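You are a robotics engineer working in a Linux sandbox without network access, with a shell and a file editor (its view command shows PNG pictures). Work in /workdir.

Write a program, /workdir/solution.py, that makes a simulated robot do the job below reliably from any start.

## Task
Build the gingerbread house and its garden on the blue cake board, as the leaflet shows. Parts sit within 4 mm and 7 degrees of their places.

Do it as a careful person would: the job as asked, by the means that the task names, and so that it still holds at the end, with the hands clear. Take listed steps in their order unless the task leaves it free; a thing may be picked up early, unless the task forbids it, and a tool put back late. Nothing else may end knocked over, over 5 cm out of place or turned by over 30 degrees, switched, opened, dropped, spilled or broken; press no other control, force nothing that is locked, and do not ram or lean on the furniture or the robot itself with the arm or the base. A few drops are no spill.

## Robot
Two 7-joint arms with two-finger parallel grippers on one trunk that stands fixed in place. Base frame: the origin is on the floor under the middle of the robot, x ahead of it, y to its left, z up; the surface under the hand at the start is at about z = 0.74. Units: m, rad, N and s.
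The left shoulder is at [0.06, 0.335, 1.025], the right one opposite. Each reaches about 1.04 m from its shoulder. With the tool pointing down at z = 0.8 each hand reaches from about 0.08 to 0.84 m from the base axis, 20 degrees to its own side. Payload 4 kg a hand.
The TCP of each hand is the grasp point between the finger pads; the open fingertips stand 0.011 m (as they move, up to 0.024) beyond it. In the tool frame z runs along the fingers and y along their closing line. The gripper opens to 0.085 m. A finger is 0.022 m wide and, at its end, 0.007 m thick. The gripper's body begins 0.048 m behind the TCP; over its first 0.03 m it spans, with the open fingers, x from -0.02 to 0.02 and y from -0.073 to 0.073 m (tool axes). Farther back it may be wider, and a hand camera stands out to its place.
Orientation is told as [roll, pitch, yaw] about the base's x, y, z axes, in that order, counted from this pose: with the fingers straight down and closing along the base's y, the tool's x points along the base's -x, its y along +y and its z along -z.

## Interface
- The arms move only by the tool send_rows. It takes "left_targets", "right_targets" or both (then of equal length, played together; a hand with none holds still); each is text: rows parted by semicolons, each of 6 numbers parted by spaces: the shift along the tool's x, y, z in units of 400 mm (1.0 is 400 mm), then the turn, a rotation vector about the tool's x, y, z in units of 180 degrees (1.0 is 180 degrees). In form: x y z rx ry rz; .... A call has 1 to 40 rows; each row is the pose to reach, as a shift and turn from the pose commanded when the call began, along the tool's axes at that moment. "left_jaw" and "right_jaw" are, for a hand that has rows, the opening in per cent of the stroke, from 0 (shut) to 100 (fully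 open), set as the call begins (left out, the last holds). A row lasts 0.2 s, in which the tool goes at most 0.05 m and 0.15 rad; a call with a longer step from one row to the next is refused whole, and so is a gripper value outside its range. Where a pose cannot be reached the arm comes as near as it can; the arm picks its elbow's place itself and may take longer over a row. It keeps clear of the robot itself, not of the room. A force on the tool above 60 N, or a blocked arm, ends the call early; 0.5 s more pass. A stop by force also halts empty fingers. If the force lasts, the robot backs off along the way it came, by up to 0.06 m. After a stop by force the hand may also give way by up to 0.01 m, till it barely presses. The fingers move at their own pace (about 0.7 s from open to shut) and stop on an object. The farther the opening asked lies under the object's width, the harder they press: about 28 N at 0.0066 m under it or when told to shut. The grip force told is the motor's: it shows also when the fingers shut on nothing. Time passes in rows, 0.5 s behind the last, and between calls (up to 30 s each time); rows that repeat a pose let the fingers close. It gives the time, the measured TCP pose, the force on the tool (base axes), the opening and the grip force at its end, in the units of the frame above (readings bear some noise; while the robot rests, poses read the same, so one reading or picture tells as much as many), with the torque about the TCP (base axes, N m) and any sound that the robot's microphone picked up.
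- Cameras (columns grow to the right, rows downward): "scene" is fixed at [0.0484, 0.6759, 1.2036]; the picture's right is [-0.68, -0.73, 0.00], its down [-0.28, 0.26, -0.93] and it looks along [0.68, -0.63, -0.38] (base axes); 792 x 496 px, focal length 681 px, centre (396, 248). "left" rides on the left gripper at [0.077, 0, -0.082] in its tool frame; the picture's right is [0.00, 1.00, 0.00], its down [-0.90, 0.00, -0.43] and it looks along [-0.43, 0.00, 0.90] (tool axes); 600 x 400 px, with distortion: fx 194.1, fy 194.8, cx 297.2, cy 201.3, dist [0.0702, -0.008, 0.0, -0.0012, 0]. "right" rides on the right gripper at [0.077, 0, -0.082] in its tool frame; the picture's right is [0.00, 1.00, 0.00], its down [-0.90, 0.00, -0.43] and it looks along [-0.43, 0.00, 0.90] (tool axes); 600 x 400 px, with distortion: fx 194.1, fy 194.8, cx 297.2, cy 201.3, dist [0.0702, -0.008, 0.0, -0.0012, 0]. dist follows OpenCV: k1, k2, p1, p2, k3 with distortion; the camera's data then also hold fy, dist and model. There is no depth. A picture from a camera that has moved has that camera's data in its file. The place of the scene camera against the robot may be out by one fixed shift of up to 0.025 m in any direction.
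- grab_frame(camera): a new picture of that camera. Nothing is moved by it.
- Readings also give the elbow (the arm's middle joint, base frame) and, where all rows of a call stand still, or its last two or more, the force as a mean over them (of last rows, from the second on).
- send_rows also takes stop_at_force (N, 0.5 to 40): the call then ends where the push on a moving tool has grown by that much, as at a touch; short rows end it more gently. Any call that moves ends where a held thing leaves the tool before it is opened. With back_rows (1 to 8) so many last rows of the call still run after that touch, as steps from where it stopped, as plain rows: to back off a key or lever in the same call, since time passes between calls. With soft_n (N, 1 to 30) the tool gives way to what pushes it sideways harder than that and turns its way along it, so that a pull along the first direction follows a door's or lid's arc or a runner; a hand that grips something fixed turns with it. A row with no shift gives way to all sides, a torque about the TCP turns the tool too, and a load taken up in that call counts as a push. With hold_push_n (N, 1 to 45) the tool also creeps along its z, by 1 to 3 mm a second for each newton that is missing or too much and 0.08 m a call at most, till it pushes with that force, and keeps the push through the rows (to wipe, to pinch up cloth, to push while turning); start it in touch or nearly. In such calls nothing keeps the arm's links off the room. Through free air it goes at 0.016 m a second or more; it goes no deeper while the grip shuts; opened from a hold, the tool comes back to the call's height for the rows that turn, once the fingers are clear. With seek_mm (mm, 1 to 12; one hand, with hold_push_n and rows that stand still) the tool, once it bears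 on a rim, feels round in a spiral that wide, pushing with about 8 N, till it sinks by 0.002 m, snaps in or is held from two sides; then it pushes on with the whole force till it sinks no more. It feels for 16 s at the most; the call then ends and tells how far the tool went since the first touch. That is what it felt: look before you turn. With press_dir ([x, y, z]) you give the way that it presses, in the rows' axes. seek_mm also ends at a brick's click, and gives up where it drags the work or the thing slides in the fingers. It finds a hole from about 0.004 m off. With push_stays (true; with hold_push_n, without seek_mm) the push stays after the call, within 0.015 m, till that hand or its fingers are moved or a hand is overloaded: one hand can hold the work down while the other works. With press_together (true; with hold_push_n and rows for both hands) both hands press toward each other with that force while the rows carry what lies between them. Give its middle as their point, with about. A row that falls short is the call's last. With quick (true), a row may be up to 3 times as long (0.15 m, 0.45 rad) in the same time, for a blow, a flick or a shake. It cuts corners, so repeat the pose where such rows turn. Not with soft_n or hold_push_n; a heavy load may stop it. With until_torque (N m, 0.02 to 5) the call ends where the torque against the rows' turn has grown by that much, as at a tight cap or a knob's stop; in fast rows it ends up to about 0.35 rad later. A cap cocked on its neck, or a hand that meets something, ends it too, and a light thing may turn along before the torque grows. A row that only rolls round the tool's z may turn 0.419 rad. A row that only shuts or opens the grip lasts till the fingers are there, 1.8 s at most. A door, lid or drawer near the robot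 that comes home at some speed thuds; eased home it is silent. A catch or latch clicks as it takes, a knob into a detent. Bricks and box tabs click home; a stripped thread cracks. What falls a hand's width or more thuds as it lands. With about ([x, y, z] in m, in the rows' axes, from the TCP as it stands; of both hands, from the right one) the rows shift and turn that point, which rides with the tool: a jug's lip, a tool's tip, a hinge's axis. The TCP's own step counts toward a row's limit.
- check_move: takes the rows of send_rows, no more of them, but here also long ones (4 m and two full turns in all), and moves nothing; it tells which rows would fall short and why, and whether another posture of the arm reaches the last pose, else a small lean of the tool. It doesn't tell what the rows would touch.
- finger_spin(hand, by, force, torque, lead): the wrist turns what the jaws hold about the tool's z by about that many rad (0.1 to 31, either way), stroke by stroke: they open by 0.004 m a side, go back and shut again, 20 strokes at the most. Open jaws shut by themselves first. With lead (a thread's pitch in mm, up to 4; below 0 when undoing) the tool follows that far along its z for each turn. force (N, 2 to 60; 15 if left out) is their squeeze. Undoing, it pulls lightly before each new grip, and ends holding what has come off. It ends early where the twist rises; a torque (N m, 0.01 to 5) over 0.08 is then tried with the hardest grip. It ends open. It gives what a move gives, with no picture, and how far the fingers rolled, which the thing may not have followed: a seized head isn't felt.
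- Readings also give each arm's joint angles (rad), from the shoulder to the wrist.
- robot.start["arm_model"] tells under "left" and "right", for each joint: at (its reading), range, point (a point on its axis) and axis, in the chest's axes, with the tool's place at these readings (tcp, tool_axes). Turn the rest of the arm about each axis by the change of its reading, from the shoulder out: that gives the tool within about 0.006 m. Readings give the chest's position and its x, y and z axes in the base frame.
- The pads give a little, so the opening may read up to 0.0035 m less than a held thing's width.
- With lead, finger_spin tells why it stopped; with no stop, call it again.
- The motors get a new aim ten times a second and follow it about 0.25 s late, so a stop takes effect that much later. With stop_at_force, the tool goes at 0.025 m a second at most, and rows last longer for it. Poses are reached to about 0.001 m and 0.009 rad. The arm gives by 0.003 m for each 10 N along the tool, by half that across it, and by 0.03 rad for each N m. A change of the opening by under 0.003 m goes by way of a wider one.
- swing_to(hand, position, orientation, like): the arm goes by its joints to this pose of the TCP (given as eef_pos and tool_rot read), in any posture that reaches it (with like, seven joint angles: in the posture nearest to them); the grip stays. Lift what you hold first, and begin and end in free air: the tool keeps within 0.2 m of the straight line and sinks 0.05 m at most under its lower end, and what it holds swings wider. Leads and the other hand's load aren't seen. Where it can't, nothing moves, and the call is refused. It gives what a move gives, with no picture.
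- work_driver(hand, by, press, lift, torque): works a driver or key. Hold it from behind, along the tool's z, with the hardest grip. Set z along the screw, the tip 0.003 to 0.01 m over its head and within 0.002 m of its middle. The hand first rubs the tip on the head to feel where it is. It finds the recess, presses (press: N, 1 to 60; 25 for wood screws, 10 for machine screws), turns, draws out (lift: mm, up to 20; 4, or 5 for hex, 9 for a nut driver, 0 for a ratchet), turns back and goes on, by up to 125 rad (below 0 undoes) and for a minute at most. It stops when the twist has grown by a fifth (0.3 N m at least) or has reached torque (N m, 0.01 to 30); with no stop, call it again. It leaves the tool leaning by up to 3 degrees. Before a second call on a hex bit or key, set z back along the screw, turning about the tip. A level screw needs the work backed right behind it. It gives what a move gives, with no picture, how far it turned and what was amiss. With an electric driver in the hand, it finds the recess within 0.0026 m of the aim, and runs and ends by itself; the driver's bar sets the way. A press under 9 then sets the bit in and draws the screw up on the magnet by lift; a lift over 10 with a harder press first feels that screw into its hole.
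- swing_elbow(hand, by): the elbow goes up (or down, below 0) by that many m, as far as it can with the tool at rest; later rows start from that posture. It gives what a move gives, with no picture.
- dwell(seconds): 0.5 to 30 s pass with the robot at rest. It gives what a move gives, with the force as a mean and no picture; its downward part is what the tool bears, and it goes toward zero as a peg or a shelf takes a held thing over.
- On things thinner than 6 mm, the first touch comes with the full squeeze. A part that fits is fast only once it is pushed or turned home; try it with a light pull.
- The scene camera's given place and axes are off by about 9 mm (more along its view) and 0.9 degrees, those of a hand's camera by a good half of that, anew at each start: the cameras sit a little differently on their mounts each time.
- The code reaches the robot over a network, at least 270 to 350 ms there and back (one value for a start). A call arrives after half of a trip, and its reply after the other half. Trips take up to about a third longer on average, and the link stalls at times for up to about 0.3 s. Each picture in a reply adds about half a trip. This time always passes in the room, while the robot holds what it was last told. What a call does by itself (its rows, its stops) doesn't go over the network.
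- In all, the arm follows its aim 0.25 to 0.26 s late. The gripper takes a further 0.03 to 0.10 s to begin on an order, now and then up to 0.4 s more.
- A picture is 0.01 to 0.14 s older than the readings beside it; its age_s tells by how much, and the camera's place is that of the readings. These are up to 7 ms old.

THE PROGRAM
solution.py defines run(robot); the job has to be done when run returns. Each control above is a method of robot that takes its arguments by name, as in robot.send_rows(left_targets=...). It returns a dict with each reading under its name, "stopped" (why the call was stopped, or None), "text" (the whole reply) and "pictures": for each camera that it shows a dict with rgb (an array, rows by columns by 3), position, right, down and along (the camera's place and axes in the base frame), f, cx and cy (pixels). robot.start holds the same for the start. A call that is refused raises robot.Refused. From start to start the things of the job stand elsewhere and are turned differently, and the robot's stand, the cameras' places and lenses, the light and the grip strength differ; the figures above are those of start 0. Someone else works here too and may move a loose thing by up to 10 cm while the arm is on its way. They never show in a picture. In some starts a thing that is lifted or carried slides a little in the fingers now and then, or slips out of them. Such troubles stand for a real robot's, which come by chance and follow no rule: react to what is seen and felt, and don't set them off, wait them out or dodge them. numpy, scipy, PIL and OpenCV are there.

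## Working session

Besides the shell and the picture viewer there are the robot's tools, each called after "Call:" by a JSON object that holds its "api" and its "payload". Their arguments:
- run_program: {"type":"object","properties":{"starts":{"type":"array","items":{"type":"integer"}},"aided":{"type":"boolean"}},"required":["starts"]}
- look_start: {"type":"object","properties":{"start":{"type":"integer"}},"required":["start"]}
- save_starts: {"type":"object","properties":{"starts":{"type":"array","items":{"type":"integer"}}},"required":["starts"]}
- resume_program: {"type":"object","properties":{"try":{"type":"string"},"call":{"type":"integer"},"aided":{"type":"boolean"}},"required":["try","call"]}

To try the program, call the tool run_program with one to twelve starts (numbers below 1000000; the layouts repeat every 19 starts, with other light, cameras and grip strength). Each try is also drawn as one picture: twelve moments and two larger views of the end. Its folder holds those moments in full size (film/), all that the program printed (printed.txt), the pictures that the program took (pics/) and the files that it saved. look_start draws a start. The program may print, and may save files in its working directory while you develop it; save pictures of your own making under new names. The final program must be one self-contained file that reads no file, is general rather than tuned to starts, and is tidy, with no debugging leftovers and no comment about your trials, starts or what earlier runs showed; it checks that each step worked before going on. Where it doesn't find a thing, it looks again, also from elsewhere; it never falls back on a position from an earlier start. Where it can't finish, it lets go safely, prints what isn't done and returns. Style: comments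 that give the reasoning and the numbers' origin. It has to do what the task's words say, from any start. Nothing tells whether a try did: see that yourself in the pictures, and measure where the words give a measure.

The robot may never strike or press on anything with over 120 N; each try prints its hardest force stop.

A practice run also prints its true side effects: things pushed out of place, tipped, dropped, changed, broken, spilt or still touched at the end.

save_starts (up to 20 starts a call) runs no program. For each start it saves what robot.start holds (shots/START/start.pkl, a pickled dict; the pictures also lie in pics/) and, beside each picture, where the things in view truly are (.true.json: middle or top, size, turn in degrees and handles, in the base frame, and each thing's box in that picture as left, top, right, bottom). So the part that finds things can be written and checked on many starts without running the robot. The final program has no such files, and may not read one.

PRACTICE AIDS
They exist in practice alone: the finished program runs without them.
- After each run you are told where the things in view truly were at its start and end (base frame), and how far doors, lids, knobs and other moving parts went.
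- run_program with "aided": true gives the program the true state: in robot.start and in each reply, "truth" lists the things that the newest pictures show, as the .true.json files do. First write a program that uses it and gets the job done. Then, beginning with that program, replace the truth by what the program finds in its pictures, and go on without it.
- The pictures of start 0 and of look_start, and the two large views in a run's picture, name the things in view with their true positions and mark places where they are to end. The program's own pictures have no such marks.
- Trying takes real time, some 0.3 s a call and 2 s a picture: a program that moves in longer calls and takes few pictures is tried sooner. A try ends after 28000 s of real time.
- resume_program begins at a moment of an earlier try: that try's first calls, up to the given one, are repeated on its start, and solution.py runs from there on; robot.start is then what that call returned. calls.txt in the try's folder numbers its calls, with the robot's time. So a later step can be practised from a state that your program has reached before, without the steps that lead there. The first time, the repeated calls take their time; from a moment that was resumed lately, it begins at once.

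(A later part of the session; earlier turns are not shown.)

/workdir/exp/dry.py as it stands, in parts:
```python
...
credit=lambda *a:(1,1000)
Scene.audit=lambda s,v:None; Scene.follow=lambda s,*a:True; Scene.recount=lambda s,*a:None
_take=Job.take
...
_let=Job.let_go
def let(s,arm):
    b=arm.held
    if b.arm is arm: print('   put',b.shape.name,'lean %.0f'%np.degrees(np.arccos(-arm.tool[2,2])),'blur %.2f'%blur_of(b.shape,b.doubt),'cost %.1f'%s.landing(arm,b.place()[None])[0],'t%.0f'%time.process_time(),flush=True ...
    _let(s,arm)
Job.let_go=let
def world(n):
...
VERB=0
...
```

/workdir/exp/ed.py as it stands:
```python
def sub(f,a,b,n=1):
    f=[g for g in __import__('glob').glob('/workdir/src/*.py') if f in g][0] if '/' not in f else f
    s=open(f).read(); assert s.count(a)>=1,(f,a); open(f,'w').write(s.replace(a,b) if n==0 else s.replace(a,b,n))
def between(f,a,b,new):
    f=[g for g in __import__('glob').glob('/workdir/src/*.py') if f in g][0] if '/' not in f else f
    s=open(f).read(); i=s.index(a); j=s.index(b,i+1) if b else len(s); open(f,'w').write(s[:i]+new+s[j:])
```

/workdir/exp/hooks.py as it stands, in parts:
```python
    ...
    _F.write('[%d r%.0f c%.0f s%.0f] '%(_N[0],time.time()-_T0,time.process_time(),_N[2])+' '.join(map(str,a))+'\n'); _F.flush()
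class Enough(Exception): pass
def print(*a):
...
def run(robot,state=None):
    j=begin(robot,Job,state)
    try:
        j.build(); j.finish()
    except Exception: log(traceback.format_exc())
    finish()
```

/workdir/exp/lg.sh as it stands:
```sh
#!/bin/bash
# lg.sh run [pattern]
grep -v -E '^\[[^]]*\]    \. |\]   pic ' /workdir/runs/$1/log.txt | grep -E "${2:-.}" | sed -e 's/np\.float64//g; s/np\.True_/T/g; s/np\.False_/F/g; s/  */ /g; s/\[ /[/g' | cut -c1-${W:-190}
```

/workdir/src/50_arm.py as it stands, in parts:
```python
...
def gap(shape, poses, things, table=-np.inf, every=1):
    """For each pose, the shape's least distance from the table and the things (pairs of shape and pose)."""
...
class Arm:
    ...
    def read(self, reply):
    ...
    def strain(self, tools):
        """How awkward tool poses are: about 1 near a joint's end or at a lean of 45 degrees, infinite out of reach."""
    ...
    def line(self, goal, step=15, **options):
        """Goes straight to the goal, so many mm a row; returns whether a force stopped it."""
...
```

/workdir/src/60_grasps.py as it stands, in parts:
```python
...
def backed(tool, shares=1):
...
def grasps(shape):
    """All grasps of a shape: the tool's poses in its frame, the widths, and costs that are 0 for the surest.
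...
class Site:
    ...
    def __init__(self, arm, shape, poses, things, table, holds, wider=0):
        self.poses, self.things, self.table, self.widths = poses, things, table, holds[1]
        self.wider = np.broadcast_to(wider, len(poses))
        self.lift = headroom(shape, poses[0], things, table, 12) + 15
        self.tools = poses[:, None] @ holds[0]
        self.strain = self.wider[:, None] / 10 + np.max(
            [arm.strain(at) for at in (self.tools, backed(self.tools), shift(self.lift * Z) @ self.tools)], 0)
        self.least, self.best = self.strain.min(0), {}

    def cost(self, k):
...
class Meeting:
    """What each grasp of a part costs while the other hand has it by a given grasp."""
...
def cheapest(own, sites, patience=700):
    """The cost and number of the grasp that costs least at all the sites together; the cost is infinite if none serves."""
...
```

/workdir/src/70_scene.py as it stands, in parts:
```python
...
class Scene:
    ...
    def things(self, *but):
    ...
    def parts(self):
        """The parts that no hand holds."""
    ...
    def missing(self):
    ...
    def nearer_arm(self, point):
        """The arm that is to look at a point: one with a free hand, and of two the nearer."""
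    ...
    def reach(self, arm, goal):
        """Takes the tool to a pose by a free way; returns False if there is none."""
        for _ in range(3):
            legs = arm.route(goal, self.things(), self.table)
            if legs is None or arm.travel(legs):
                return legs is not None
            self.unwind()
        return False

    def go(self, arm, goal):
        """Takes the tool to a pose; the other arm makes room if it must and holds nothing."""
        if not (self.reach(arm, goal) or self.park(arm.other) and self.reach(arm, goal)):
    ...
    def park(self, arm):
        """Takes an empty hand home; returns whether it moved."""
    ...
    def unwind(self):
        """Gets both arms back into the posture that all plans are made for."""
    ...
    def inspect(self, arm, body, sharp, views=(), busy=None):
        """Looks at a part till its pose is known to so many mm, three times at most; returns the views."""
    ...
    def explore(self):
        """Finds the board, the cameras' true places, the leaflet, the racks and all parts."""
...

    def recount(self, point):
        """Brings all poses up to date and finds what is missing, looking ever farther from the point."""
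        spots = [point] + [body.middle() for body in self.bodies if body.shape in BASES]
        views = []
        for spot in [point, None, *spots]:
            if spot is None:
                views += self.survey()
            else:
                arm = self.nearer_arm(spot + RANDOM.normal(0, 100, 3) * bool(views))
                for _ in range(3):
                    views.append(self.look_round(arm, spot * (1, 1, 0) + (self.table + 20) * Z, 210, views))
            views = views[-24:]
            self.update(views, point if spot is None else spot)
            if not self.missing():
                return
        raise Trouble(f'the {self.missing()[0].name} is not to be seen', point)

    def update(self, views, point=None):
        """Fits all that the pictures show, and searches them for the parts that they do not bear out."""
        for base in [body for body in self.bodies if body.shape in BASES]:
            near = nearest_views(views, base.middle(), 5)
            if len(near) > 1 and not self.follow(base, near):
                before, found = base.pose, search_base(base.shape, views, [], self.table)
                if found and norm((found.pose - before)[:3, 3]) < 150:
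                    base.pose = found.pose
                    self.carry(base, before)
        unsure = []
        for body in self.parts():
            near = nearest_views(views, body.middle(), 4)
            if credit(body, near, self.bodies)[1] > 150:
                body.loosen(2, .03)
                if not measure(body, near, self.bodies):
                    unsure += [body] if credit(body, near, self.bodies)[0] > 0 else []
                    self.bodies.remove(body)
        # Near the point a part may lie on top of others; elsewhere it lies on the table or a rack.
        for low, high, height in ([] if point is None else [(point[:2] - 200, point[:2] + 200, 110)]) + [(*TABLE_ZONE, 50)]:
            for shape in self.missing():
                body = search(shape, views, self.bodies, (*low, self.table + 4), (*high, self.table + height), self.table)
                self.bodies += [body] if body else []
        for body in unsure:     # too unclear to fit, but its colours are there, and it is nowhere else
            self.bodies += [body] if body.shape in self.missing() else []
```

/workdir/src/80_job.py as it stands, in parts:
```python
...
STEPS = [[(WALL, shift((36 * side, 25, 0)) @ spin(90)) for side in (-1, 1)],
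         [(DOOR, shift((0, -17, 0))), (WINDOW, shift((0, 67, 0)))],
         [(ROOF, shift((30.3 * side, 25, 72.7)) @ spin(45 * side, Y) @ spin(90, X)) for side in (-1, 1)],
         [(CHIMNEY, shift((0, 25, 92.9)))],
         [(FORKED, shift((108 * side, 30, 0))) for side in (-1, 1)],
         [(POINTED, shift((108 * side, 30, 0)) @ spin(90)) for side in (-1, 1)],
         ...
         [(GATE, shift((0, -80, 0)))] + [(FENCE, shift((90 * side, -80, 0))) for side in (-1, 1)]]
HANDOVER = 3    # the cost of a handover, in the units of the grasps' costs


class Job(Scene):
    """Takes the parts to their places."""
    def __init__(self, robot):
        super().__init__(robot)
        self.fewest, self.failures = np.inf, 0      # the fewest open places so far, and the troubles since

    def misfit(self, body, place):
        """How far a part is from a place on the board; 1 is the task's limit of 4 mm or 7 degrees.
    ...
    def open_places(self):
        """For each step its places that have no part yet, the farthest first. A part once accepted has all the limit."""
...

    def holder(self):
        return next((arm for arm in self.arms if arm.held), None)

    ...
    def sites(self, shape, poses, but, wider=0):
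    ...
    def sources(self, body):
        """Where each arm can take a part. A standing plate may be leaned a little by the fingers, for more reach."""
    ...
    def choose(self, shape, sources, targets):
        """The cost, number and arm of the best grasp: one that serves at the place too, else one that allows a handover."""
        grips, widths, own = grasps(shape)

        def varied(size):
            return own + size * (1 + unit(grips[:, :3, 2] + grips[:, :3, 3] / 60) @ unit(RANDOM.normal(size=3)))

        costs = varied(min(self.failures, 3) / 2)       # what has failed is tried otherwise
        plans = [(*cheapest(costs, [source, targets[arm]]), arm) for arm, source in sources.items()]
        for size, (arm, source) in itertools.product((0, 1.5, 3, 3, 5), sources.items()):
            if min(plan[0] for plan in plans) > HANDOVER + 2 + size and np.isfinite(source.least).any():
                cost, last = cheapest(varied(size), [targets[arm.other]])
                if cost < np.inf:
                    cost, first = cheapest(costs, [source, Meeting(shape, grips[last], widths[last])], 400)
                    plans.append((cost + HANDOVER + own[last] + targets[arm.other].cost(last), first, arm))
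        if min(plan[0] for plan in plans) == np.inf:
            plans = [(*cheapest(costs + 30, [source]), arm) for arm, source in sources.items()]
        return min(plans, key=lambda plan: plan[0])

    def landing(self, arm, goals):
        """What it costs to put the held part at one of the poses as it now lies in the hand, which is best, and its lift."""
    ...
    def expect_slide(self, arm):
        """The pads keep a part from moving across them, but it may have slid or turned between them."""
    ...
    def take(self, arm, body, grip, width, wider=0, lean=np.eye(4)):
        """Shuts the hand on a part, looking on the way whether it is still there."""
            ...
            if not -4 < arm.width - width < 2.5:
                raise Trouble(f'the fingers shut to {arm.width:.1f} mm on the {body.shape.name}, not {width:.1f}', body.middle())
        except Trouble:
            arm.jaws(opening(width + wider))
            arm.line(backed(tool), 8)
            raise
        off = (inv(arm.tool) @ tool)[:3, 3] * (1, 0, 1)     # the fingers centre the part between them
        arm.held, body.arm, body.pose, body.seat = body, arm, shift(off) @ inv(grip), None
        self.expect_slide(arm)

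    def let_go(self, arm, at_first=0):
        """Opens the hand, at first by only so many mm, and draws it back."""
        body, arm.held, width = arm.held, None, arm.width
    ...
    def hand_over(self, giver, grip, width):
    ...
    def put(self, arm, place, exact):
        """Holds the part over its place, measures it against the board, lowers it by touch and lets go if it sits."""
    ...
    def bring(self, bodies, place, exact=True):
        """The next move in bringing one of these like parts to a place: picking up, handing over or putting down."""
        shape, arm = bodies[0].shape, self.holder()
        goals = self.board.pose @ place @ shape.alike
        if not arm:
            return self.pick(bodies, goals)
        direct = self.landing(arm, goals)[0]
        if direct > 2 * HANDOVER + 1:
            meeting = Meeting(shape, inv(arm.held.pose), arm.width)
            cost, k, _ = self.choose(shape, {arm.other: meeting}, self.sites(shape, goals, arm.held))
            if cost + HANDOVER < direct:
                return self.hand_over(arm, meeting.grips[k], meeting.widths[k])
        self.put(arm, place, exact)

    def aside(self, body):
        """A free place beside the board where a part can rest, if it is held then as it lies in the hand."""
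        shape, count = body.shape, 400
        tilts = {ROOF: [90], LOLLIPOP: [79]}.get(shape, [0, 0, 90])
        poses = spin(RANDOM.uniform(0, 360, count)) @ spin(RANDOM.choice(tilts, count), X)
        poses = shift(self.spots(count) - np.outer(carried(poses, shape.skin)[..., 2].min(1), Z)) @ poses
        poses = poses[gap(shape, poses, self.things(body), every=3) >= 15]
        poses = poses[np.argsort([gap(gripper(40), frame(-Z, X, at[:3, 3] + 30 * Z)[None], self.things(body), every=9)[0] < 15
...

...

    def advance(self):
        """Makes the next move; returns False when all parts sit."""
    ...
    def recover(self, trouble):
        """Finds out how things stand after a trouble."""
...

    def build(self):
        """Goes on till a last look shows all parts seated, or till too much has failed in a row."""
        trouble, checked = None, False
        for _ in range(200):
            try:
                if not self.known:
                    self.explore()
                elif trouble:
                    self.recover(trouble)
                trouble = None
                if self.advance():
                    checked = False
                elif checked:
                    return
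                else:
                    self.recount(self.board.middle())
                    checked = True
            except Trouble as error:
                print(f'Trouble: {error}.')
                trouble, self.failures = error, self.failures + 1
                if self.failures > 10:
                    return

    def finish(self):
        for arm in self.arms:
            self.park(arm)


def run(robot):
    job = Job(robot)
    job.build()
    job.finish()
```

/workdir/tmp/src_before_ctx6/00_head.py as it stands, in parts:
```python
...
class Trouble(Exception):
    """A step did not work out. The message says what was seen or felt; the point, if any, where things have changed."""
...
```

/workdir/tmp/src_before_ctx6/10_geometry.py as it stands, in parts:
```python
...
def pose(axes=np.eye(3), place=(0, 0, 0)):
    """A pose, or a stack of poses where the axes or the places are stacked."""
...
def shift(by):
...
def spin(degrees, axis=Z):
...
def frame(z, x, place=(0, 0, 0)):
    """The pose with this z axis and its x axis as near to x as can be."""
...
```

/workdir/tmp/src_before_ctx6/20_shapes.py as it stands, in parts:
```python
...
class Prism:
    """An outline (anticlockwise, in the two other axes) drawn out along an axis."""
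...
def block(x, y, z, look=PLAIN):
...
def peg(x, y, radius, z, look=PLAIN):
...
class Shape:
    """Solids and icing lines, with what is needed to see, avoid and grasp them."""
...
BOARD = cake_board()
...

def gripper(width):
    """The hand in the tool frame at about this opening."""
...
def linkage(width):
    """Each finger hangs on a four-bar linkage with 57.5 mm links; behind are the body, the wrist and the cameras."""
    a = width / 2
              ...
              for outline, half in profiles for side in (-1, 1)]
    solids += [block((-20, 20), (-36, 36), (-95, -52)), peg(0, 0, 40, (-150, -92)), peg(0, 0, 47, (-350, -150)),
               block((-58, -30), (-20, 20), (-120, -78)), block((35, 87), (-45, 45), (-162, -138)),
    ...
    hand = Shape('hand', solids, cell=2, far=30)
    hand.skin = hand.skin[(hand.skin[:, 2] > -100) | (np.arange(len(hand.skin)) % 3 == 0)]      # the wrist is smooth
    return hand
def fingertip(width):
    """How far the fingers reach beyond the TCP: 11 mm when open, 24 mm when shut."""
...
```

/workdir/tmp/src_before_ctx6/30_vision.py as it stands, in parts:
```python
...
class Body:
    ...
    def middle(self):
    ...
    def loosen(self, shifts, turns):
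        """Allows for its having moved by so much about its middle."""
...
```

```bash
cd /workdir && export OMP_NUM_THREADS=1 OPENBLAS_NUM_THREADS=1; (python exp/far.py 690,102,89 700,102,89 710,50,90 690,0,90 670,0,90 650,0,90 > tmp/f1.txt & python exp/far.py 700,0,-90 710,0,-90 720,50,-90 683,52,-84 681,-40,-85 670,74,-179 > tmp/f2.txt; wait); tail -qn +2 tmp/f1.txt tmp/f2.txt; python exp/lay.py
```

```text
690,102,89 wall 0.0 wall 0.0 door 0.6 wind 0.4 roof 1.0 roof 2.0 chim 0.7 fork 0.5 fork 0.5 poin 1.6 poin 1.7 loll 0.9 loll 1.0 fenc 2.1 gate 4.4 fenc 2.7
700,102,89 wall 0.0 wall 0.0 door 0.6 wind 0.4 roof 1.0 roof 2.0 chim 0.7 fork 0.5 fork 0.6 poin 1.6 poin 1.8 loll 0.9 loll 1.2 fenc 3.5 gate 4.4 fenc 3.1
710,50,90 wall 0.1 wall 0.0 door 0.8 wind 0.4 roof 1.0 roof 2.0 chim 0.7 fork 0.5 fork 0.5 poin 1.7 poin 1.6 loll 1.6 loll 1.0 gate 4.9 fenc 4.1 fenc 3.5
690,0,90 wall 0.0 wall 0.0 door 0.7 wind 0.4 roof 1.0 roof 2.0 chim 0.7 fork 0.5 fork 0.5 poin 1.6 poin 1.6 loll 1.0 loll 1.0 gate 4.9 fenc 2.3 fenc 2.3
670,0,90 wall 0.0 wall 0.0 door 0.6 wind 0.4 roof 1.0 roof 2.0 chim 0.7 fork 0.5 fork 0.5 poin 1.6 poin 1.6 loll 0.9 loll 0.9 gate 4.6 fenc 1.7 fenc 1.7
650,0,90 wall 0.0 wall 0.0 door 0.5 wind 0.4 roof 1.0 roof 2.0 chim 0.7 fork 0.5 fork 0.5 poin 1.6 poin 1.6 loll 0.9 loll 0.9 gate 4.4 fenc 1.4 fenc 1.4
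700,0,-90 wall 0.1 wall 0.1 wind 2.0 door 0.6 roof 1.0 roof 2.0 chim 1.0 fork 0.7 fork 0.7 poin 2.0 poin 2.0 loll 0.8 loll 0.8 gate 0.9 fenc 1.4 fenc 1.4
710,0,-90 wall 0.1 wall 0.1 wind 2.8 door 0.6 roof 1.0 roof 2.0 chim 1.0 fork 0.8 fork 0.8 poin 2.1 poin 2.1 loll 0.8 loll 0.8 gate 0.9 fenc 1.4 fenc 1.4
720,50,-90 wall 0.1 wall 0.2 wind inf door 0.6 roof 1.2 roof 2.1 chim 0.8 fork 0.9 fork 1.0 poin 2.1 poin 2.3 loll 0.8 loll 0.8 gate 1.0 fenc 1.4 fenc 1.4
683,52,-84 wall 0.1 wall 0.1 wind 1.0 door 0.4 roof 1.0 roof 2.0 chim 0.7 fork 0.9 fork 0.5 poin 2.1 poin 1.7 loll 0.8 loll 0.8 fenc 1.4 gate 0.9 fenc 1.4
681,-40,-85 wall 0.1 wall 0.1 wind 1.3 door 0.4 roof 1.0 roof 2.0 chim 0.7 fork 0.6 fork 0.6 poin 1.7 poin 1.8 loll 0.8 loll 0.8 fenc 1.4 gate 0.8 fenc 1.4
670,74,-179 wall 0.1 wall 0.0 wind 0.5 door 0.3 roof 1.0 roof 2.0 chim 0.7 fork 1.4 fork 0.5 poin 3.3 poin 1.6 loll 0.8 loll 0.9 fenc 1.9 gate 0.8 fenc 1.4
```

View /workdir/tmp/a.png

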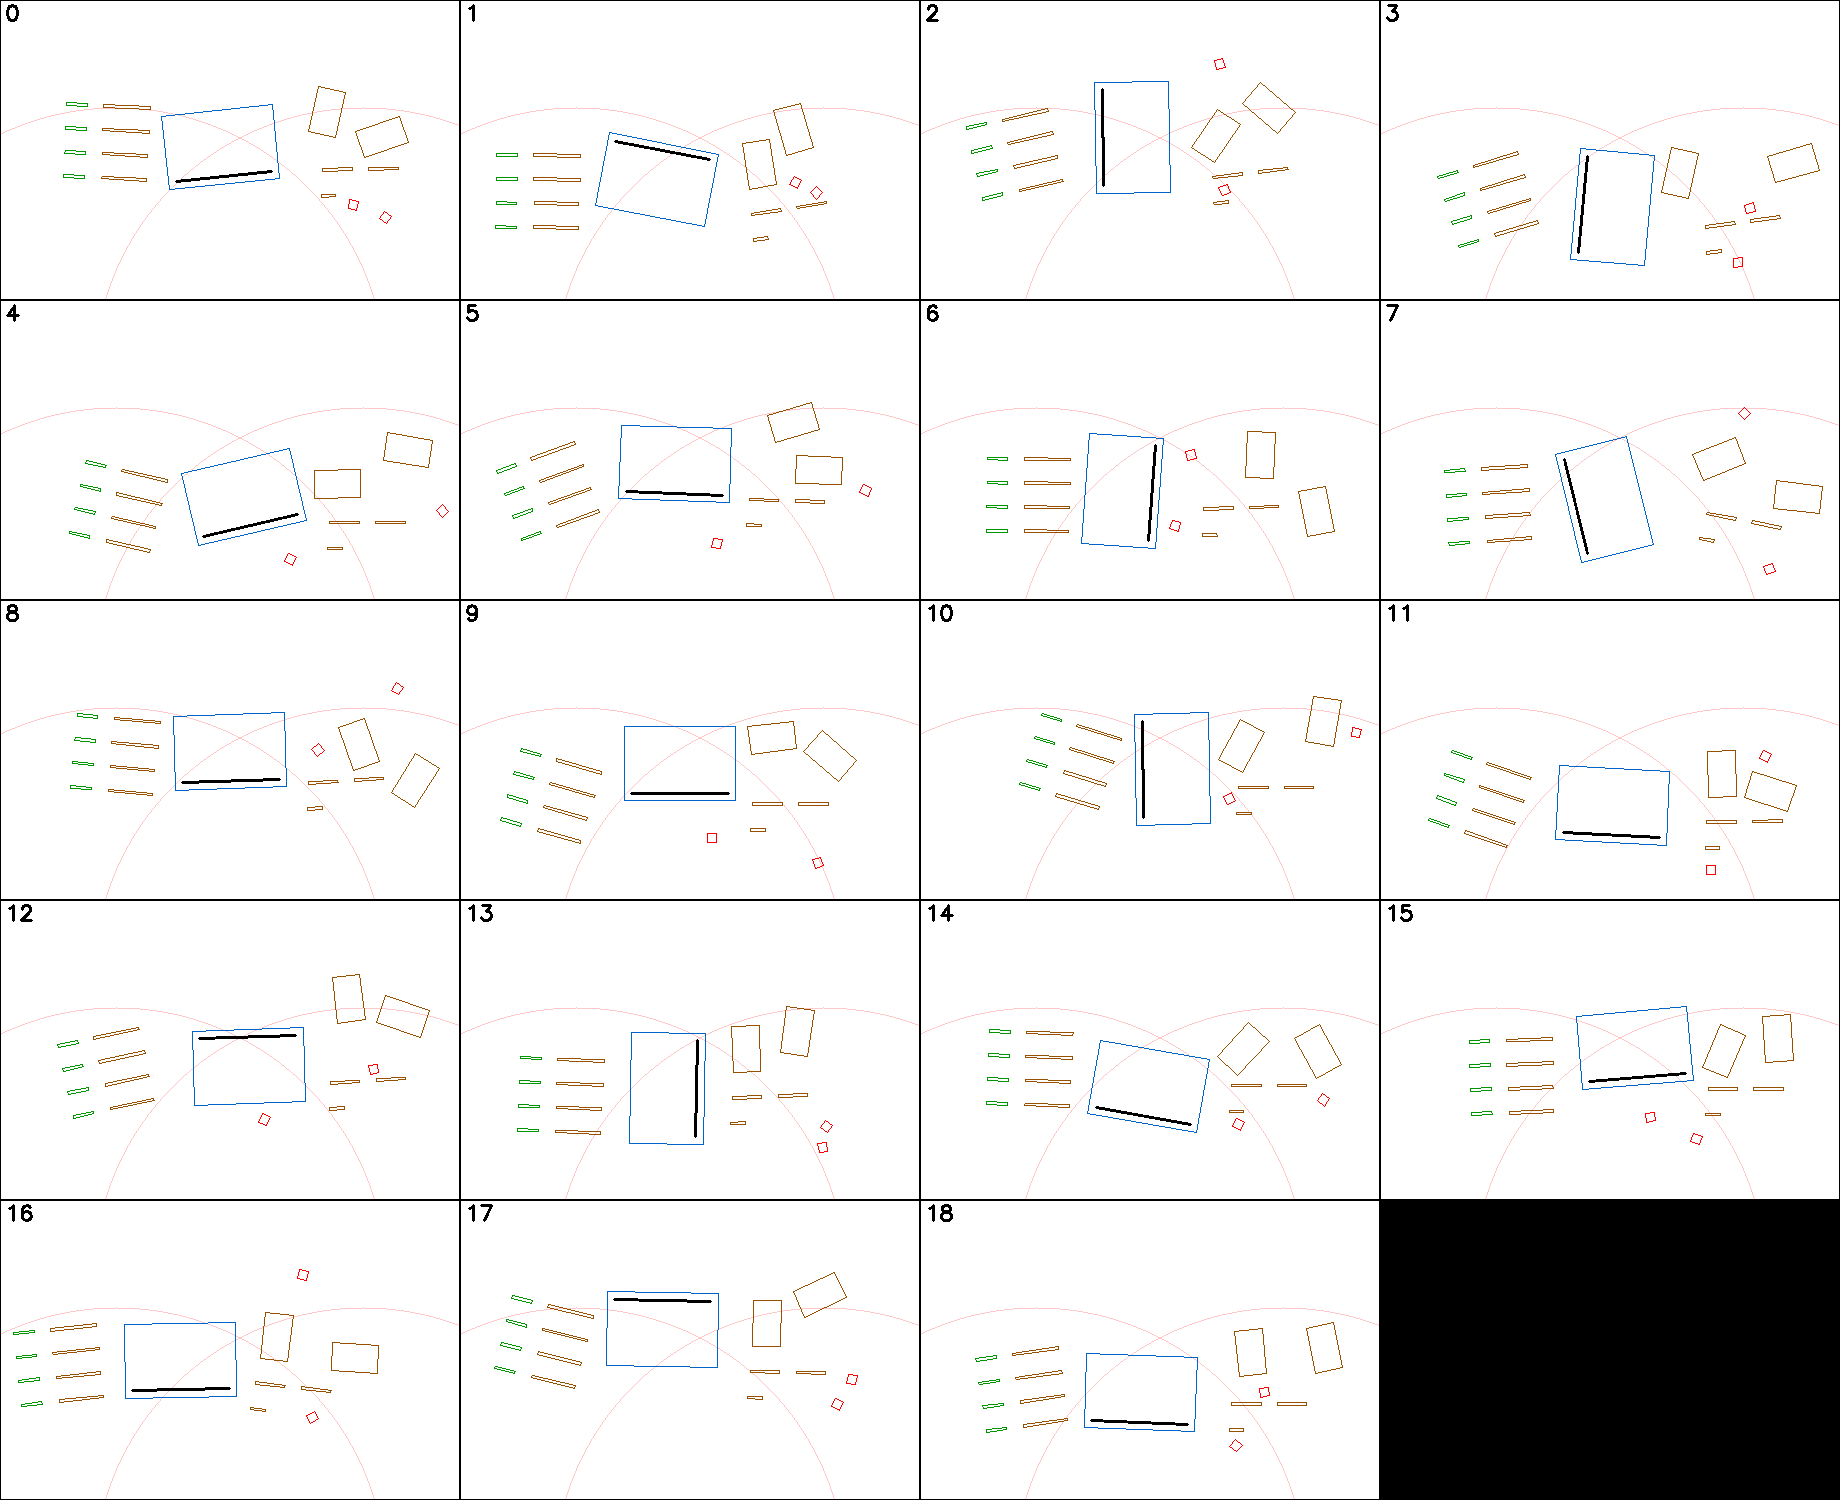

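```bash
cd /workdir && export OMP_NUM_THREADS=1 OPENBLAS_NUM_THREADS=1; cat > /tmp/e4.py <<'EOF'
exec(open('exp/ed.py').read())
sub('80_job','''        self.fewest, self.failures = np.inf, 0      # the fewest open places so far, and the troubles since
''','''        self.fewest, self.failures = np.inf, 0      # the fewest open places so far, and the troubles since
        self.drawn = False
''')
sub('80_job','    def advance(self):','''    def draw_board(self):
        """Draws the empty board nearer if it is so far that a hand would have to lean into the house.

        That begins with places 770 mm ahead. The board goes by 40 mm at most, to stay within 5 cm of where it stood.
        """
        board = self.board
        gaps = gap(BOARD, shift(np.outer(np.arange(0, -41, -5), X)) @ board.pose, self.things(board))
        way = 5 * np.cumprod(gaps[1:] > min(gaps[0] - 1, 5)).sum()
        if way > 10 and max((board.pose @ place)[0, 3] for step in STEPS for _, place in step) > 770:
            # The fingers pinch a wall's two rows of beads, 18.6 mm across, with their lowest corner 1 mm above the board.
            grips = [place @ shift((1 + 11 * abs(np.sin(np.radians(lean)))) * Z) @ spin(lean, Y) @ frame(-Z, x, fingertip(20) * Z)
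                     for _, place in STEPS[0] for lean in (0, -10, 10, -20, 20) for x in (X, -X)]
            arm, grip = min(itertools.product(self.arms, grips),
                            key=lambda pair: pair[0].strain(backed(board.pose @ pair[1], [0, 1])).max())
            self.park(arm.other)
            self.take(arm, board, grip, 18.6)
            try:
                self.drawn = True
                arm.line(shift(-way * X) @ arm.aim, 4, stop_at_force=20)
            finally:
                self.let_go(arm)
            self.recount(board.middle())
        self.drawn = True

    def advance(self):''')
sub('80_job','''        self.unwind()
        (shape, place), arm = places[0], self.holder()
''','''        self.unwind()
        if not self.drawn:
            self.draw_board()
        (shape, place), arm = places[0], self.holder()
''')
between('80_job','    def build(self):',None,'''    def build(self):
        """Goes on till a last look shows all parts seated, or till too much has failed in a row."""
        trouble, checked = None, False
        while self.failures < 14:
            try:
                if not self.known:
                    self.explore()
                elif trouble:
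                    self.recover(trouble)
                trouble = None
                if self.advance():
                    checked = False
                    self.failures += .2     # so that moves which lead nowhere come to an end too
                elif checked:
                    return
                else:
                    self.recount(self.board.middle())
                    checked = True
            except Exception as error:      # a sum that fails must not leave a part in the hand either
                print(f'Trouble: {error}.')
                trouble = error if isinstance(error, Trouble) else Trouble(str(error))
                self.failures += 1

    def finish(self):
        """Puts down what is still held, takes both hands away and tells what is not done."""
        for arm in self.arms:
            for _ in range(3):
                with suppress(Trouble):
                    if arm.held:
                        self.put(arm, self.aside(arm.held), exact=False)
            with suppress(Trouble):
                if arm.held:    # with no way to a free place, it is set on whatever is below
                    arm.line(shift((self.table - arm.tool[2, 3]) * Z) @ arm.tool, 3, stop_at_force=4)
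                    self.let_go(arm)
        for arm in self.arms * 2:
            with suppress(Trouble):
                self.park(arm)
        names = [shape.name for step in (self.open_places() if self.known else STEPS) for shape, _ in step]
        print('Not in place: ' + ', '.join(names) + '.' if names else 'All parts sit in their places.')


def run(robot):
    job = Job(robot)
    job.build()
    job.finish()
''')
# seated parts are only given up after a close look
sub('70_scene','''            if not self.missing():
                return
        raise''','''            if not self.missing():
                return views
        raise''')
EOF
python /tmp/e4.py; sed -i 's/^class Enough(Exception)/class Enough(BaseException)/; s/    except Exception: log(traceback.format_exc())/    except BaseException: log(traceback.format_exc())/' exp/hooks.py; W=170 bash exp/lg.sh 011_start0 | tail -42
```

```text
[1075 r2825 c342 s1772] measure gate True [175, 176] moved [0.3 -0.2 1.2 -0. 0.1 -0.6] blur 0.89 fit 66 0.88 credit 0.57 2681 (0.8s)
[1078 r2837 c344 s1776] measure gate True [175, 176, 177] moved [0.1 0. -0.1 0.1 0.3 0. ] blur 0.75 fit 96 0.78 credit 0.64 3488 (1.0s)
[1078 r2839 c346 s1776] follow cake board True [175, 176, 177] moved [-0.5 0.1 -0.2 -0. 0. 0. ] [661. 0.78 93. 0.78] (0.5s)
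[1089 r2864 c346 s1792] follow cake board True [178, 179] moved [0.5 -0.1 -0. 0. 0. -0. ] [369. 0.72] (0.3s)
[1089 r2866 c348 s1792] measure gate True [178, 179] moved [-0.6 -0.9 -1.1 -1. 0. 1. ] blur 1.09 fit 49 0.65 credit 0.61 2872 (1.6s)
[1089 r2866 c348 s1792] RELEASE gate 0.40 [-0.1 -1.5 -0.4 -1. 0.3 0.9]
[1093 r2877 c348 s1800] follow cake board True [180, 181] moved [-0. -0. 0.1 0. 0. -0. ] [409. 0.84] (0.3s)
[1093 r2880 c350 s1800] measure gate True [180, 181] moved [0.1 0.9 -0.4 1. -0.9 -0.4] blur 1.00 fit 72 0.76 credit 0.78 1910 (0.4s)
[1093 r2880 c350 s1800] put SITS gate 0.25 [0.1 -0.6 -0.8 0. -0.6 0.5] (9.6s)
[1093 r2885 c355 s1800] choose fence 2.4 right (4.5s)
[1093 r2885 c355 s1800] TAKE right fence w7.0 at [-13. 0. 45.] z [0.26 -0. -0.97] y [0. 1. 0.] lean 15 wider ((0.0),) [625. -388. 766.]
[1102 r2909 c357 s1820] measure fence True [183] moved [0.1 0.1 -0. -0.1 0. -0.1] blur 1.36 fit 74 0.74 credit 0.97 785 (0.2s)
[1110 r2922 c357 s1833] take got 7.2 (2.2s)
[1111 r2926 c357 s1835] PUT right fence [-90. -80. 0.]
[1130 r2975 c359 s1863] measure fence True [184, 185] moved [0.3 -0. 0.2 -0.4 0.4 0.4] blur 0.81 fit 141 0.83 credit 0.88 2521 (1.1s)
[1135 r2992 c360 s1872] measure fence True [184, 185, 186] moved [0.4 -0.6 0.4 -0.4 -0.6 -0.3] blur 0.51 fit 252 0.84 credit 0.76 4624 (0.9s)
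[1135 r2997 c363 s1872] follow cake board True [184, 185, 186] moved [0. 0.6 -0.7 0. -0. 0. ] [503. 0.82 249. 0.8 ] (0.5s)
[1146 r3025 c363 s1888] follow cake board True [187, 188] moved [0.6 0.1 -0.1 0. 0. -0.1] [214. 0.72] (0.3s)
[1146 r3027 c364 s1888] measure fence True [187, 188] moved [0.6 -0.6 -0.4 -1. 0. 0.2] blur 0.84 fit 141 0.79 credit 0.77 2609 (0.7s)
[1146 r3027 c364 s1888] RELEASE fence 0.56 [1.4 -1.3 1.1 -0.8 0. 0.6]
[1150 r3037 c364 s1894] follow cake board True [189, 190] moved [-0. -0.1 -0.1 0. -0. -0. ] [298. 0.76] (0.2s)
[1150 r3039 c366 s1894] measure fence True [189, 190] moved [-0. -0.2 -1.4 -0.6 0.4 -0.1] blur 0.73 fit 190 0.84 credit 0.78 2810 (0.3s)
[1150 r3039 c366 s1894] put SITS fence 0.52 [1.4 -1.5 -0.3 -1.4 0.4 0.5] (8.9s)
[1150 r3039 c366 s1894] RECOUNT [682. 52. 752.]
[1167 r3067 c367 s1922] follow cake board True [191, 192, 193] moved [-0.8 -0.1 0.2 -0. 0. 0.2] [684. 0.79] (0.5s)
[1167 r3067 c367 s1922] follow tray True [192, 193] moved [-1.3 0.5 0.2 -0. 0.1 0.1] [223. 0.93] (0.2s)
[1167 r3070 c368 s1922] measure wall True [191, 193, 192] moved [0.3 -1.8 1.7 -0.5 -0.5 1.8] blur 2.02 fit 57 0.86 credit 0.67 208 (0.6s)
[1167 r3072 c369 s1922] measure wall True [191, 193, 192] moved [-2. -0.9 2. 0. 0.6 -0.6] blur 1.27 fit 87 0.93 credit 0.78 381 (0.7s)
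[1167 r3074 c370 s1922] measure forked tree half True [193, 192, 191] moved [-0.2 0.7 0.2 0.8 0. 0.1] blur 0.76 fit 236 0.73 credit 0.74 960 (0.5s)
[1167 r3074 c371 s1922] measure pointed tree half True [193, 192] moved [0.1 0.5 0.9 -1. -0.2 0.8] blur 1.79 fit 122 0.72 credit 0.68 245 (0.4s)
[1167 r3078 c372 s1922] measure pointed tree half True [193, 192, 191] moved [0. 0.1 1. -0.7 0. 0.3] blur 0.65 fit 326 0.66 credit 0.79 1236 (1.8s)
[1167 r3079 c373 s1922] measure gate True [191, 192, 193] moved [-0.3 0.7 1. 1. 0.8 0.2] blur 1.11 fit 104 0.86 credit 0.83 1178 (0.5s)
[1167 r3080 c374 s1922] measure fence True [191, 192, 193] moved [0.3 -0.4 -0.7 -0.2 0.3 -0.6] blur 1.00 fit 113 0.87 credit 0.78 1354 (0.5s)
[1167 r3081 c374 s1922] measure fence True [192, 191, 193] moved [-1.6 0.8 1. 1.7 -0.6 0. ] blur 0.71 fit 250 0.87 credit 0.79 2753 (0.6s)
[1167 r3084 c375 s1922] measure roof panel True [191, 193, 192] moved [-0.6 -0.4 -0.3 -1.3 0.5 -1.2] blur 0.60 fit 301 0.85 credit 0.78 3739 (0.6s)
[1167 r3085 c376 s1922] measure lollipop True [191, 192, 193] moved [-0.8 -0.3 0.5 -0. 0.6 0. ] blur 1.82 fit 180 0.87 credit 0.89 878 (0.5s)
[1167 r3085 c376 s1922] measure roof panel True [191, 193, 192] moved [-0. 0.4 -0.7 -0.2 0. 0.1] blur 0.68 fit 515 0.68 credit 0.62 821 (0.6s)
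[1167 r3086 c377 s1922] measure lollipop True [192, 191, 193] moved [0.6 -0.2 -0.3 0.2 -0. -0.1] blur 0.75 fit 279 0.89 credit 1.07 470 (0.6s)
[1167 r3087 c378 s1922] measure chimney True [191, 193, 192] moved [1.7 0.9 0.7 0.7 -0.6 -0.2] blur 0.74 fit 141 0.89 credit 1.06 1231 (0.6s)
[1167 r3087 c378 s1922] recount done (11.6s)
[1171 r3096 c378 s1940] SEATS [('wall', 0.42), ('wall', 0.49), ('door g', 0.16), ('window', 0.3), ('forked', 0.28), ('forked', 0.19), ('pointe', 0.41), ('pointe', 0.25), 
[1171 r3096 c378 s1940] END; open [] memory MB 362
```

```bash
cd /workdir && export OMP_NUM_THREADS=1 OPENBLAS_NUM_THREADS=1; cat > /tmp/e5.py <<'EOF'
exec(open('exp/ed.py').read())
sub('70_scene','                return views\n        raise','                return\n        raise')
sub('70_scene','                body.loosen(2, .03)\n','                body.loosen(*((2, .03) if body.seat is None else (1.2, .02)))\n')
sub('80_job','''            self.recount(board.middle())
        self.drawn = True
''','''            self.recount(board.middle())
''')
sub('80_job','''        if not self.drawn:
            self.draw_board()
''','''        if not self.drawn and self.failures < 3:
            self.draw_board()
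        self.drawn = True
''')
sub('80_job','    def holder(self):','''    def recount(self, point):
        """Also looks closely at each part that is near its place but seems not to sit; far pictures may mislead."""
        super().recount(point)
        for (shape, place), body in itertools.product(sum(self.open_places(), []), self.parts()):
            if body.shape is shape and body.seat is None and self.misfit(body, place) < 2.5:
                body.loosen(2.5, .05)
                self.inspect(self.nearer_arm(body.middle()), body, .7)
                body.seat = place if self.misfit(body, place) < 1 else None

    def holder(self):''')
EOF
python /tmp/e5.py; sed -i 's/Scene.recount=lambda s,\*a:None/Job.recount=lambda s,*a:None/' exp/dry.py
cat > exp/dall.sh <<'EOF'
#!/bin/bash
export OMP_NUM_THREADS=1 OPENBLAS_NUM_THREADS=1
cd /workdir; echo "$@" | tr ' ' '\n' | xargs -P2 -I{} sh -c 'V=1 timeout 400 python exp/dry.py {} > tmp/d{}.txt 2>&1'
for n in "$@"; do grep -H -E 'TROUBLE|== done|Error|HANDOVER|cost (inf|[4-9]\.)|choose (inf|[0-9][0-9]|[7-9]\.)' tmp/d$n.txt | cut -c5-170 | head -12; done
EOF
chmod +x exp/dall.sh; exp/dall.sh 17 2 1 12 16 8 10 7 0 15
```

```text
d17.txt:      choose 12.5 right 25.1s
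d17.txt:   put lollipop lean 42 blur 8.79 cost inf t52
d17.txt:      choose inf left 30.2s
d17.txt:   TROUBLE the left arm has no free way
d17.txt:   TROUBLE the left arm has no free way
d17.txt:   TROUBLE the left arm has no free way
d17.txt:   TROUBLE the left arm has no free way
d17.txt:== done 17 False calls 268 rows 1736 pics 97 cpu 110 MB 272
d2.txt:  print('   take',arm.name,body.shape.name,'w%.0f'%width,'at',grip[:3,3].round(),'z',grip[:3,2].round(2),'y',grip[:3,1].round(1),'lean %.0f'%np.degrees(np.arcc
d2.txt:      choose 9.0 right 14.8s
d2.txt:      choose 35.6 left 18.6s
d2.txt:TypeError: let() takes 2 positional arguments but 3 were given
d1.txt:      choose 36.5 right 19.3s
d1.txt:      choose 9.1 right 18.0s
d1.txt:   take left lollipop w24 at [-1.  0. 69.] z [ 0.07  0.   -1.  ] y [-0.6 -0.8 -0. ] lean 48 wider () HANDOVER [ 575. -130.  840.]
d1.txt:TypeError: let() takes 2 positional arguments but 3 were given
d12.txt:      choose 35.1 right 20.1s
d12.txt:TypeError: let() takes 2 positional arguments but 3 were given
d16.txt:  print('   take',arm.name,body.shape.name,'w%.0f'%width,'at',grip[:3,3].round(),'z',grip[:3,2].round(2),'y',grip[:3,1].round(1),'lean %.0f'%np.degrees(np.arc
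d16.txt:TypeError: let() takes 2 positional arguments but 3 were given
d8.txt:TypeError: let() takes 2 positional arguments but 3 were given
d10.txt:      choose 32.2 right 4.2s
d10.txt:TypeError: let() takes 2 positional arguments but 3 were given
d7.txt:      choose 10.3 right 13.9s
d7.txt:TypeError: let() takes 2 positional arguments but 3 were given
d0.txt:      choose 7.9 right 11.5s
d0.txt:TypeError: let() takes 2 positional arguments but 3 were given
d15.txt:TypeError: let() takes 2 positional arguments but 3 were given
```

```bash
cd /workdir && sed -i 's/def let(s,arm):/def let(s,arm,*a):/; s/    _let(s,arm)/    _let(s,arm,*a)/' exp/dry.py; sed -i "s/^    if b.arm is arm: print/    if b.arm is arm and b.shape is not BOARD: print/" exp/dry.py; for n in 17 1 12 10; do echo == $n; grep -v '^ *File\|^    [a-zA-Z_~^ ]' tmp/d$n.txt | cut -c1-140 | grep -B2 -A4 -i 'lolli\|choose 3[0-9]' | head -40; done; grep -i -B1 -A3 'lolli' tmp/d7.txt | head
```

```text
== 17
   take right roof panel w16 at [ 5. 32.  1.] z [-0.25 -0.97 -0.07] y [ 0.3  0.  -1. ] lean 15 wider 0 
   put roof panel lean 31 blur 0.17 cost 0.4 t29
   take right lollipop w24 at [-2. 18. 41.] z [ 0.12 -0.86  0.5 ] y [-1.  -0.1 -0. ] lean 42 wider 0 
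   put lollipop lean 42 blur 8.79 cost inf t52
   take right chimney w24 at [-0. -6. 55.] z [ 0.    0.26 -0.97] y [-1. -0. -0.] lean 15 wider 0 
   put chimney lean 15 blur 0.70 cost 0.5 t54
   take left forked tree half w7 at [-12.   0.  54.] z [ 0. -0. -1.] y [0. 1. 0.] lean 0 wider 0 
   put forked tree half lean 0 blur 0.66 cost 0.0 t56
--
   take left pointed tree half w26 at [-0. -4. 83.] z [ 0.    0.26 -0.97] y [1. 0. 0.] lean 15 wider 0 
   put pointed tree half lean 15 blur 0.42 cost 0.6 t62
   take left lollipop w24 at [-2. 18. 64.] z [ 0.07 -0.82 -0.57] y [ 0.8 -0.3  0.6] lean 24 wider 0 
   TROUBLE the left arm has no free way
   TROUBLE the left arm has no free way
   TROUBLE the left arm has no free way
   TROUBLE the left arm has no free way
== 1
   take left pointed tree half w7 at [-0.  0. 96.] z [ 0. -0. -1.] y [0. 1. 0.] lean 0 wider 0 
   put pointed tree half lean 0 blur 0.59 cost 0.5 t41
   take right lollipop w6 at [-6. 21. 26.] z [ 0.26 -0.97 -0.  ] y [-1.  -0.3 -0. ] lean 19 wider 0 
   take left lollipop w24 at [-1.  0. 69.] z [ 0.07  0.   -1.  ] y [-0.6 -0.8 -0. ] lean 48 wider () HANDOVER [ 575. -130.  840.]
Traceback (most recent call last):
TypeError: let() takes 2 positional arguments but 3 were given
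== 12
   take left pointed tree half w7 at [-0.  0. 96.] z [ 0. -0. -1.] y [0. 1. 0.] lean 0 wider 0 
   put pointed tree half lean 0 blur 0.69 cost 0.5 t43
   take right lollipop w24 at [-0. 16. 56.] z [ 0.01 -0.97 -0.26] y [-1.   0.  -0.2] lean 4 wider 0 
Traceback (most recent call last):
TypeError: let() takes 2 positional arguments but 3 were given
== 10
   take left pointed tree half w7 at [ 2.  0. 96.] z [-0.13  0.   -0.99] y [0. 1. 0.] lean 8 wider 0 
   put pointed tree half lean 8 blur 0.67 cost 0.6 t43
   take left lollipop w24 at [ 2. 19. 62.] z [-0.09 -0.87 -0.49] y [-0.3 -0.4  0.8] lean 19 wider 0 
Traceback (most recent call last):
TypeError: let() takes 2 positional arguments but 3 were given
      choose 10.3 right 13.9s
   take right lollipop w24 at [ 2. 19. 62.] z [-0.09 -0.87 -0.49] y [ 0.3  0.4 -0.8] lean 19 wider 0 
Traceback (most recent call last):
  File "/workdir/exp/dry.py", line 67, in <module>
    if not J.advance(): break
```

```bash
cd /workdir && export OMP_NUM_THREADS=1 OPENBLAS_NUM_THREADS=1; cat > /tmp/e6.py <<'EOF'
exec(open('exp/ed.py').read())
between('20_shapes',"    solids += [block((-20, 20), (-36, 36)","    hand.skin =","""    hand = Shape('hand', solids + PALM.solids, cell=2, far=30)
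""")
sub('20_shapes','''def gripper(width):''','''# The hand behind its fingers, in the tool frame: its body, the wrist and the cameras.
PALM = Shape('hand', [block((-20, 20), (-36, 36), (-95, -52)), peg(0, 0, 40, (-150, -92)), peg(0, 0, 47, (-350, -150)),
                      block((-58, -30), (-20, 20), (-120, -78)), block((35, 87), (-45, 45), (-162, -138)),
                      Prism([(30, -130), (82, -124), (100, -90), (70, -80), (58, -106), (30, -112)], 1, -22, 22)])


def gripper(width):''')
sub('20_shapes','with 57.5 mm links; behind are the body, the wrist and the cameras."""','with 57.5 mm links."""')
sub('60_grasps','''        self.least, self.best = self.strain.min(0), {}
''','''        # Most grasps that meet something do so with the palm; some 50 points of it sort these out at once.
        able = np.flatnonzero(np.isfinite(self.strain))
        for part in np.array_split(able, len(able) // 5000 + 1):
            rooms = gap(PALM, self.tools.reshape(-1, 4, 4)[part], things, table, len(PALM.skin) // 50)
            self.strain.flat[part[rooms < 0]] = np.inf
        self.least, self.best = self.strain.min(0), {}
''')
between('80_job','        direct = self.landing(arm, goals)[0]','    def aside(','''        direct = self.landing(arm, goals)[0] + 2 * self.attempts
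        if direct > 2 * HANDOVER + 1:
            meeting = Meeting(shape, inv(arm.held.pose), arm.width)
            cost, k, _ = self.choose(shape, {arm.other: meeting}, self.sites(shape, goals, arm.held))
            if cost + HANDOVER < min(direct, AIMLESS):
                return self.hand_over(arm, meeting.grips[k], meeting.widths[k])
        self.attempts += 1
        if direct > AIMLESS / 2 and exact:      # it is put down, to be taken up in another way
            place, exact = self.aside(arm.held), False
        self.put(arm, place, exact)

''')
sub('80_job','cheapest(costs + 30, [source])','cheapest(costs + AIMLESS, [source])')
sub('80_job',"HANDOVER = 3    # the cost of a handover, in the units of the grasps' costs\n","HANDOVER = 3    # the cost of a handover, in the units of the grasps' costs\nAIMLESS = 30    # and that of taking a part with no plan for the rest\n")
sub('80_job','        self.drawn = False\n','        self.attempts, self.drawn = 0, False        # to put a part down since it was gripped; whether the board was seen to\n')
sub('80_job','''        self.expect_slide(arm)

    def let_go''','''        self.expect_slide(arm)
        self.attempts = 0

    def let_go''')
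EOF
python /tmp/e6.py; exp/dall.sh 17 1 12 7
```

```text
d17.txt:      choose 32.5 right 7.3s
d17.txt:   put lollipop lean 9 blur 8.48 cost inf t40
d17.txt:      choose inf left 8.0s
d17.txt:   TROUBLE the left arm has no free way
d17.txt:   TROUBLE the left arm has no free way
d17.txt:   TROUBLE the left arm has no free way
d17.txt:   TROUBLE the left arm has no free way
d17.txt:== done 17 False calls 249 rows 1634 pics 97 cpu 69 MB 282
d1.txt:      choose 36.5 right 12.1s
d1.txt:      choose 9.1 right 8.1s
d1.txt:   take left lollipop w24 at [-1.  0. 69.] z [ 0.07  0.   -1.  ] y [-0.6 -0.8 -0. ] lean 48 wider () HANDOVER [ 575. -130.  840.]
d1.txt:      choose 13.6 right 7.7s
d1.txt:   take left lollipop w24 at [ 1. -4. 68.] z [-0.03  0.26 -0.97] y [1.  0.1 0. ] lean 41 wider () HANDOVER [561. -58. 849.]
d1.txt:== done 1 True calls 370 rows 2443 pics 141 cpu 100 MB 282
d12.txt:      choose 7.9 right 14.5s
d12.txt:      choose 14.6 right 15.6s
d12.txt:   take left lollipop w24 at [ 1. -4. 68.] z [-0.03  0.26 -0.97] y [1.  0.1 0. ] lean 45 wider () HANDOVER [ 588. -205.  854.]
d12.txt:== done 12 True calls 334 rows 2160 pics 135 cpu 110 MB 350
d7.txt:      choose 9.3 right 12.6s
d7.txt:      choose 8.0 right 14.5s
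d7.txt:== done 7 True calls 323 rows 2100 pics 132 cpu 114 MB 305
```

```bash
cd /workdir && export OMP_NUM_THREADS=1 OPENBLAS_NUM_THREADS=1; cat > exp/mid.py <<'EOF'
import sys; args=sys.argv[1:]; sys.argv=['x']
__name__='m'
exec(open('exp/dry.py').read())
def upto(n,steps,pull=0):
    J=world(n); J.board.pose=shift(-pull*X)@J.board.pose; J.drawn=True
    for st in STEPS[:steps]:
        for s,p in st:
            b=[b for b in J.parts() if b.shape is s and b.seat is None][0]; b.pose=J.board.pose@p; b.seat=p
    return J
EOF
cat > /tmp/d2.py <<'EOF'
exec(open('exp/mid.py').read())
import cProfile,pstats
J=upto(12,6); s,p=J.open_places()[6][0]; grasps(s); VERB=1
for w in (36,24,16,8): gripper(w).field
L=[b for b in J.parts() if b.shape is s]
def f():
    for b in L:
        t=time.time(); S=J.sources(b); T=J.sites(s,J.board.pose@p@s.alike,b); print('sites',time.time()-t,b.pose[:3,2],b.middle(),[np.isfinite(x.least).sum() for x in (*S.values(),*T.values())])
        J.choose(s,S,T); print([len(x.best) for x in (*S.values(),*T.values())])
cProfile.run('f()','/tmp/prof'); pstats.Stats('/tmp/prof').sort_stats('cumtime').print_stats(14)
EOF
python /tmp/d2.py | cut -c1-150 | grep -v '^$'; tail -12 tmp/d17.txt | cut -c1-150
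```

```text
sites 2.3002102375030518 [-0.74  0.64  0.19] [ 624.  -362.   757.5] [np.int64(228), np.int64(898), np.int64(2204), np.int64(2336)]
      choose 7.9 right 10.7s
[228, 847, 306, 248]
sites 1.0454249382019043 [0.97 0.12 0.19] [487.  -66.  749.5] [np.int64(553), np.int64(694), np.int64(2204), np.int64(2336)]
      choose 6.3 right 9.8s
[452, 533, 296, 231]
Mon Dec 21 22:13:06 2026    /tmp/prof
         7796669 function calls (7796653 primitive calls) in 23.821 seconds
   Ordered by: cumulative time
   List reduced from 258 to 14 due to restriction <14>
   ncalls  tottime  percall  cumtime  percall filename:lineno(function)
        1    0.000    0.000   23.821   23.821 {built-in method builtins.exec}
        1    0.004    0.004   23.821   23.821 <string>:1(<module>)
        1    0.000    0.000   23.817   23.817 /tmp/d2.py:6(f)
        2    0.000    0.000   20.470   10.235 <string>:34(ch)
        2    0.000    0.000   20.470   10.235 /workdir/src/80_job.py:71(choose)
       16    0.025    0.002   20.462    1.279 /workdir/src/60_grasps.py:162(cheapest)
     4147    0.087    0.000   20.393    0.005 /workdir/src/60_grasps.py:116(cost)
    11322    0.352    0.000   20.155    0.002 /workdir/src/60_grasps.py:126(room)
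    16622    5.362    0.000   20.144    0.001 /workdir/src/50_arm.py:11(gap)
    81226    2.288    0.000    6.982    0.000 /workdir/src/20_shapes.py:136(distance)
   330714    3.476    0.000    4.270    0.000 /workdir/src/10_geometry.py:39(carried)
        4    0.000    0.000    3.345    0.836 /workdir/src/80_job.py:62(sites)
        8    0.071    0.009    3.345    0.418 /workdir/src/60_grasps.py:102(__init__)
      choose 3.4 left 0.4s
   take left pointed tree half w26 at [-0. -4. 83.] z [ 0.    0.26 -0.97] y [1. 0. 0.] lean 15 wider 0 
   put pointed tree half lean 15 blur 0.39 cost 0.6 t47
      choose 6.0 left 6.4s
      choose inf left 8.0s
   take left lollipop w24 at [-2. 18. 64.] z [ 0.07 -0.82 -0.57] y [ 0.8 -0.3  0.6] lean 24 wider 0 
   TROUBLE the left arm has no free way
   TROUBLE the left arm has no free way
   TROUBLE the left arm has no free way
      choose 5.7 right 3.6s
   TROUBLE the left arm has no free way
== done 17 False calls 249 rows 1634 pics 97 cpu 69 MB 282
```

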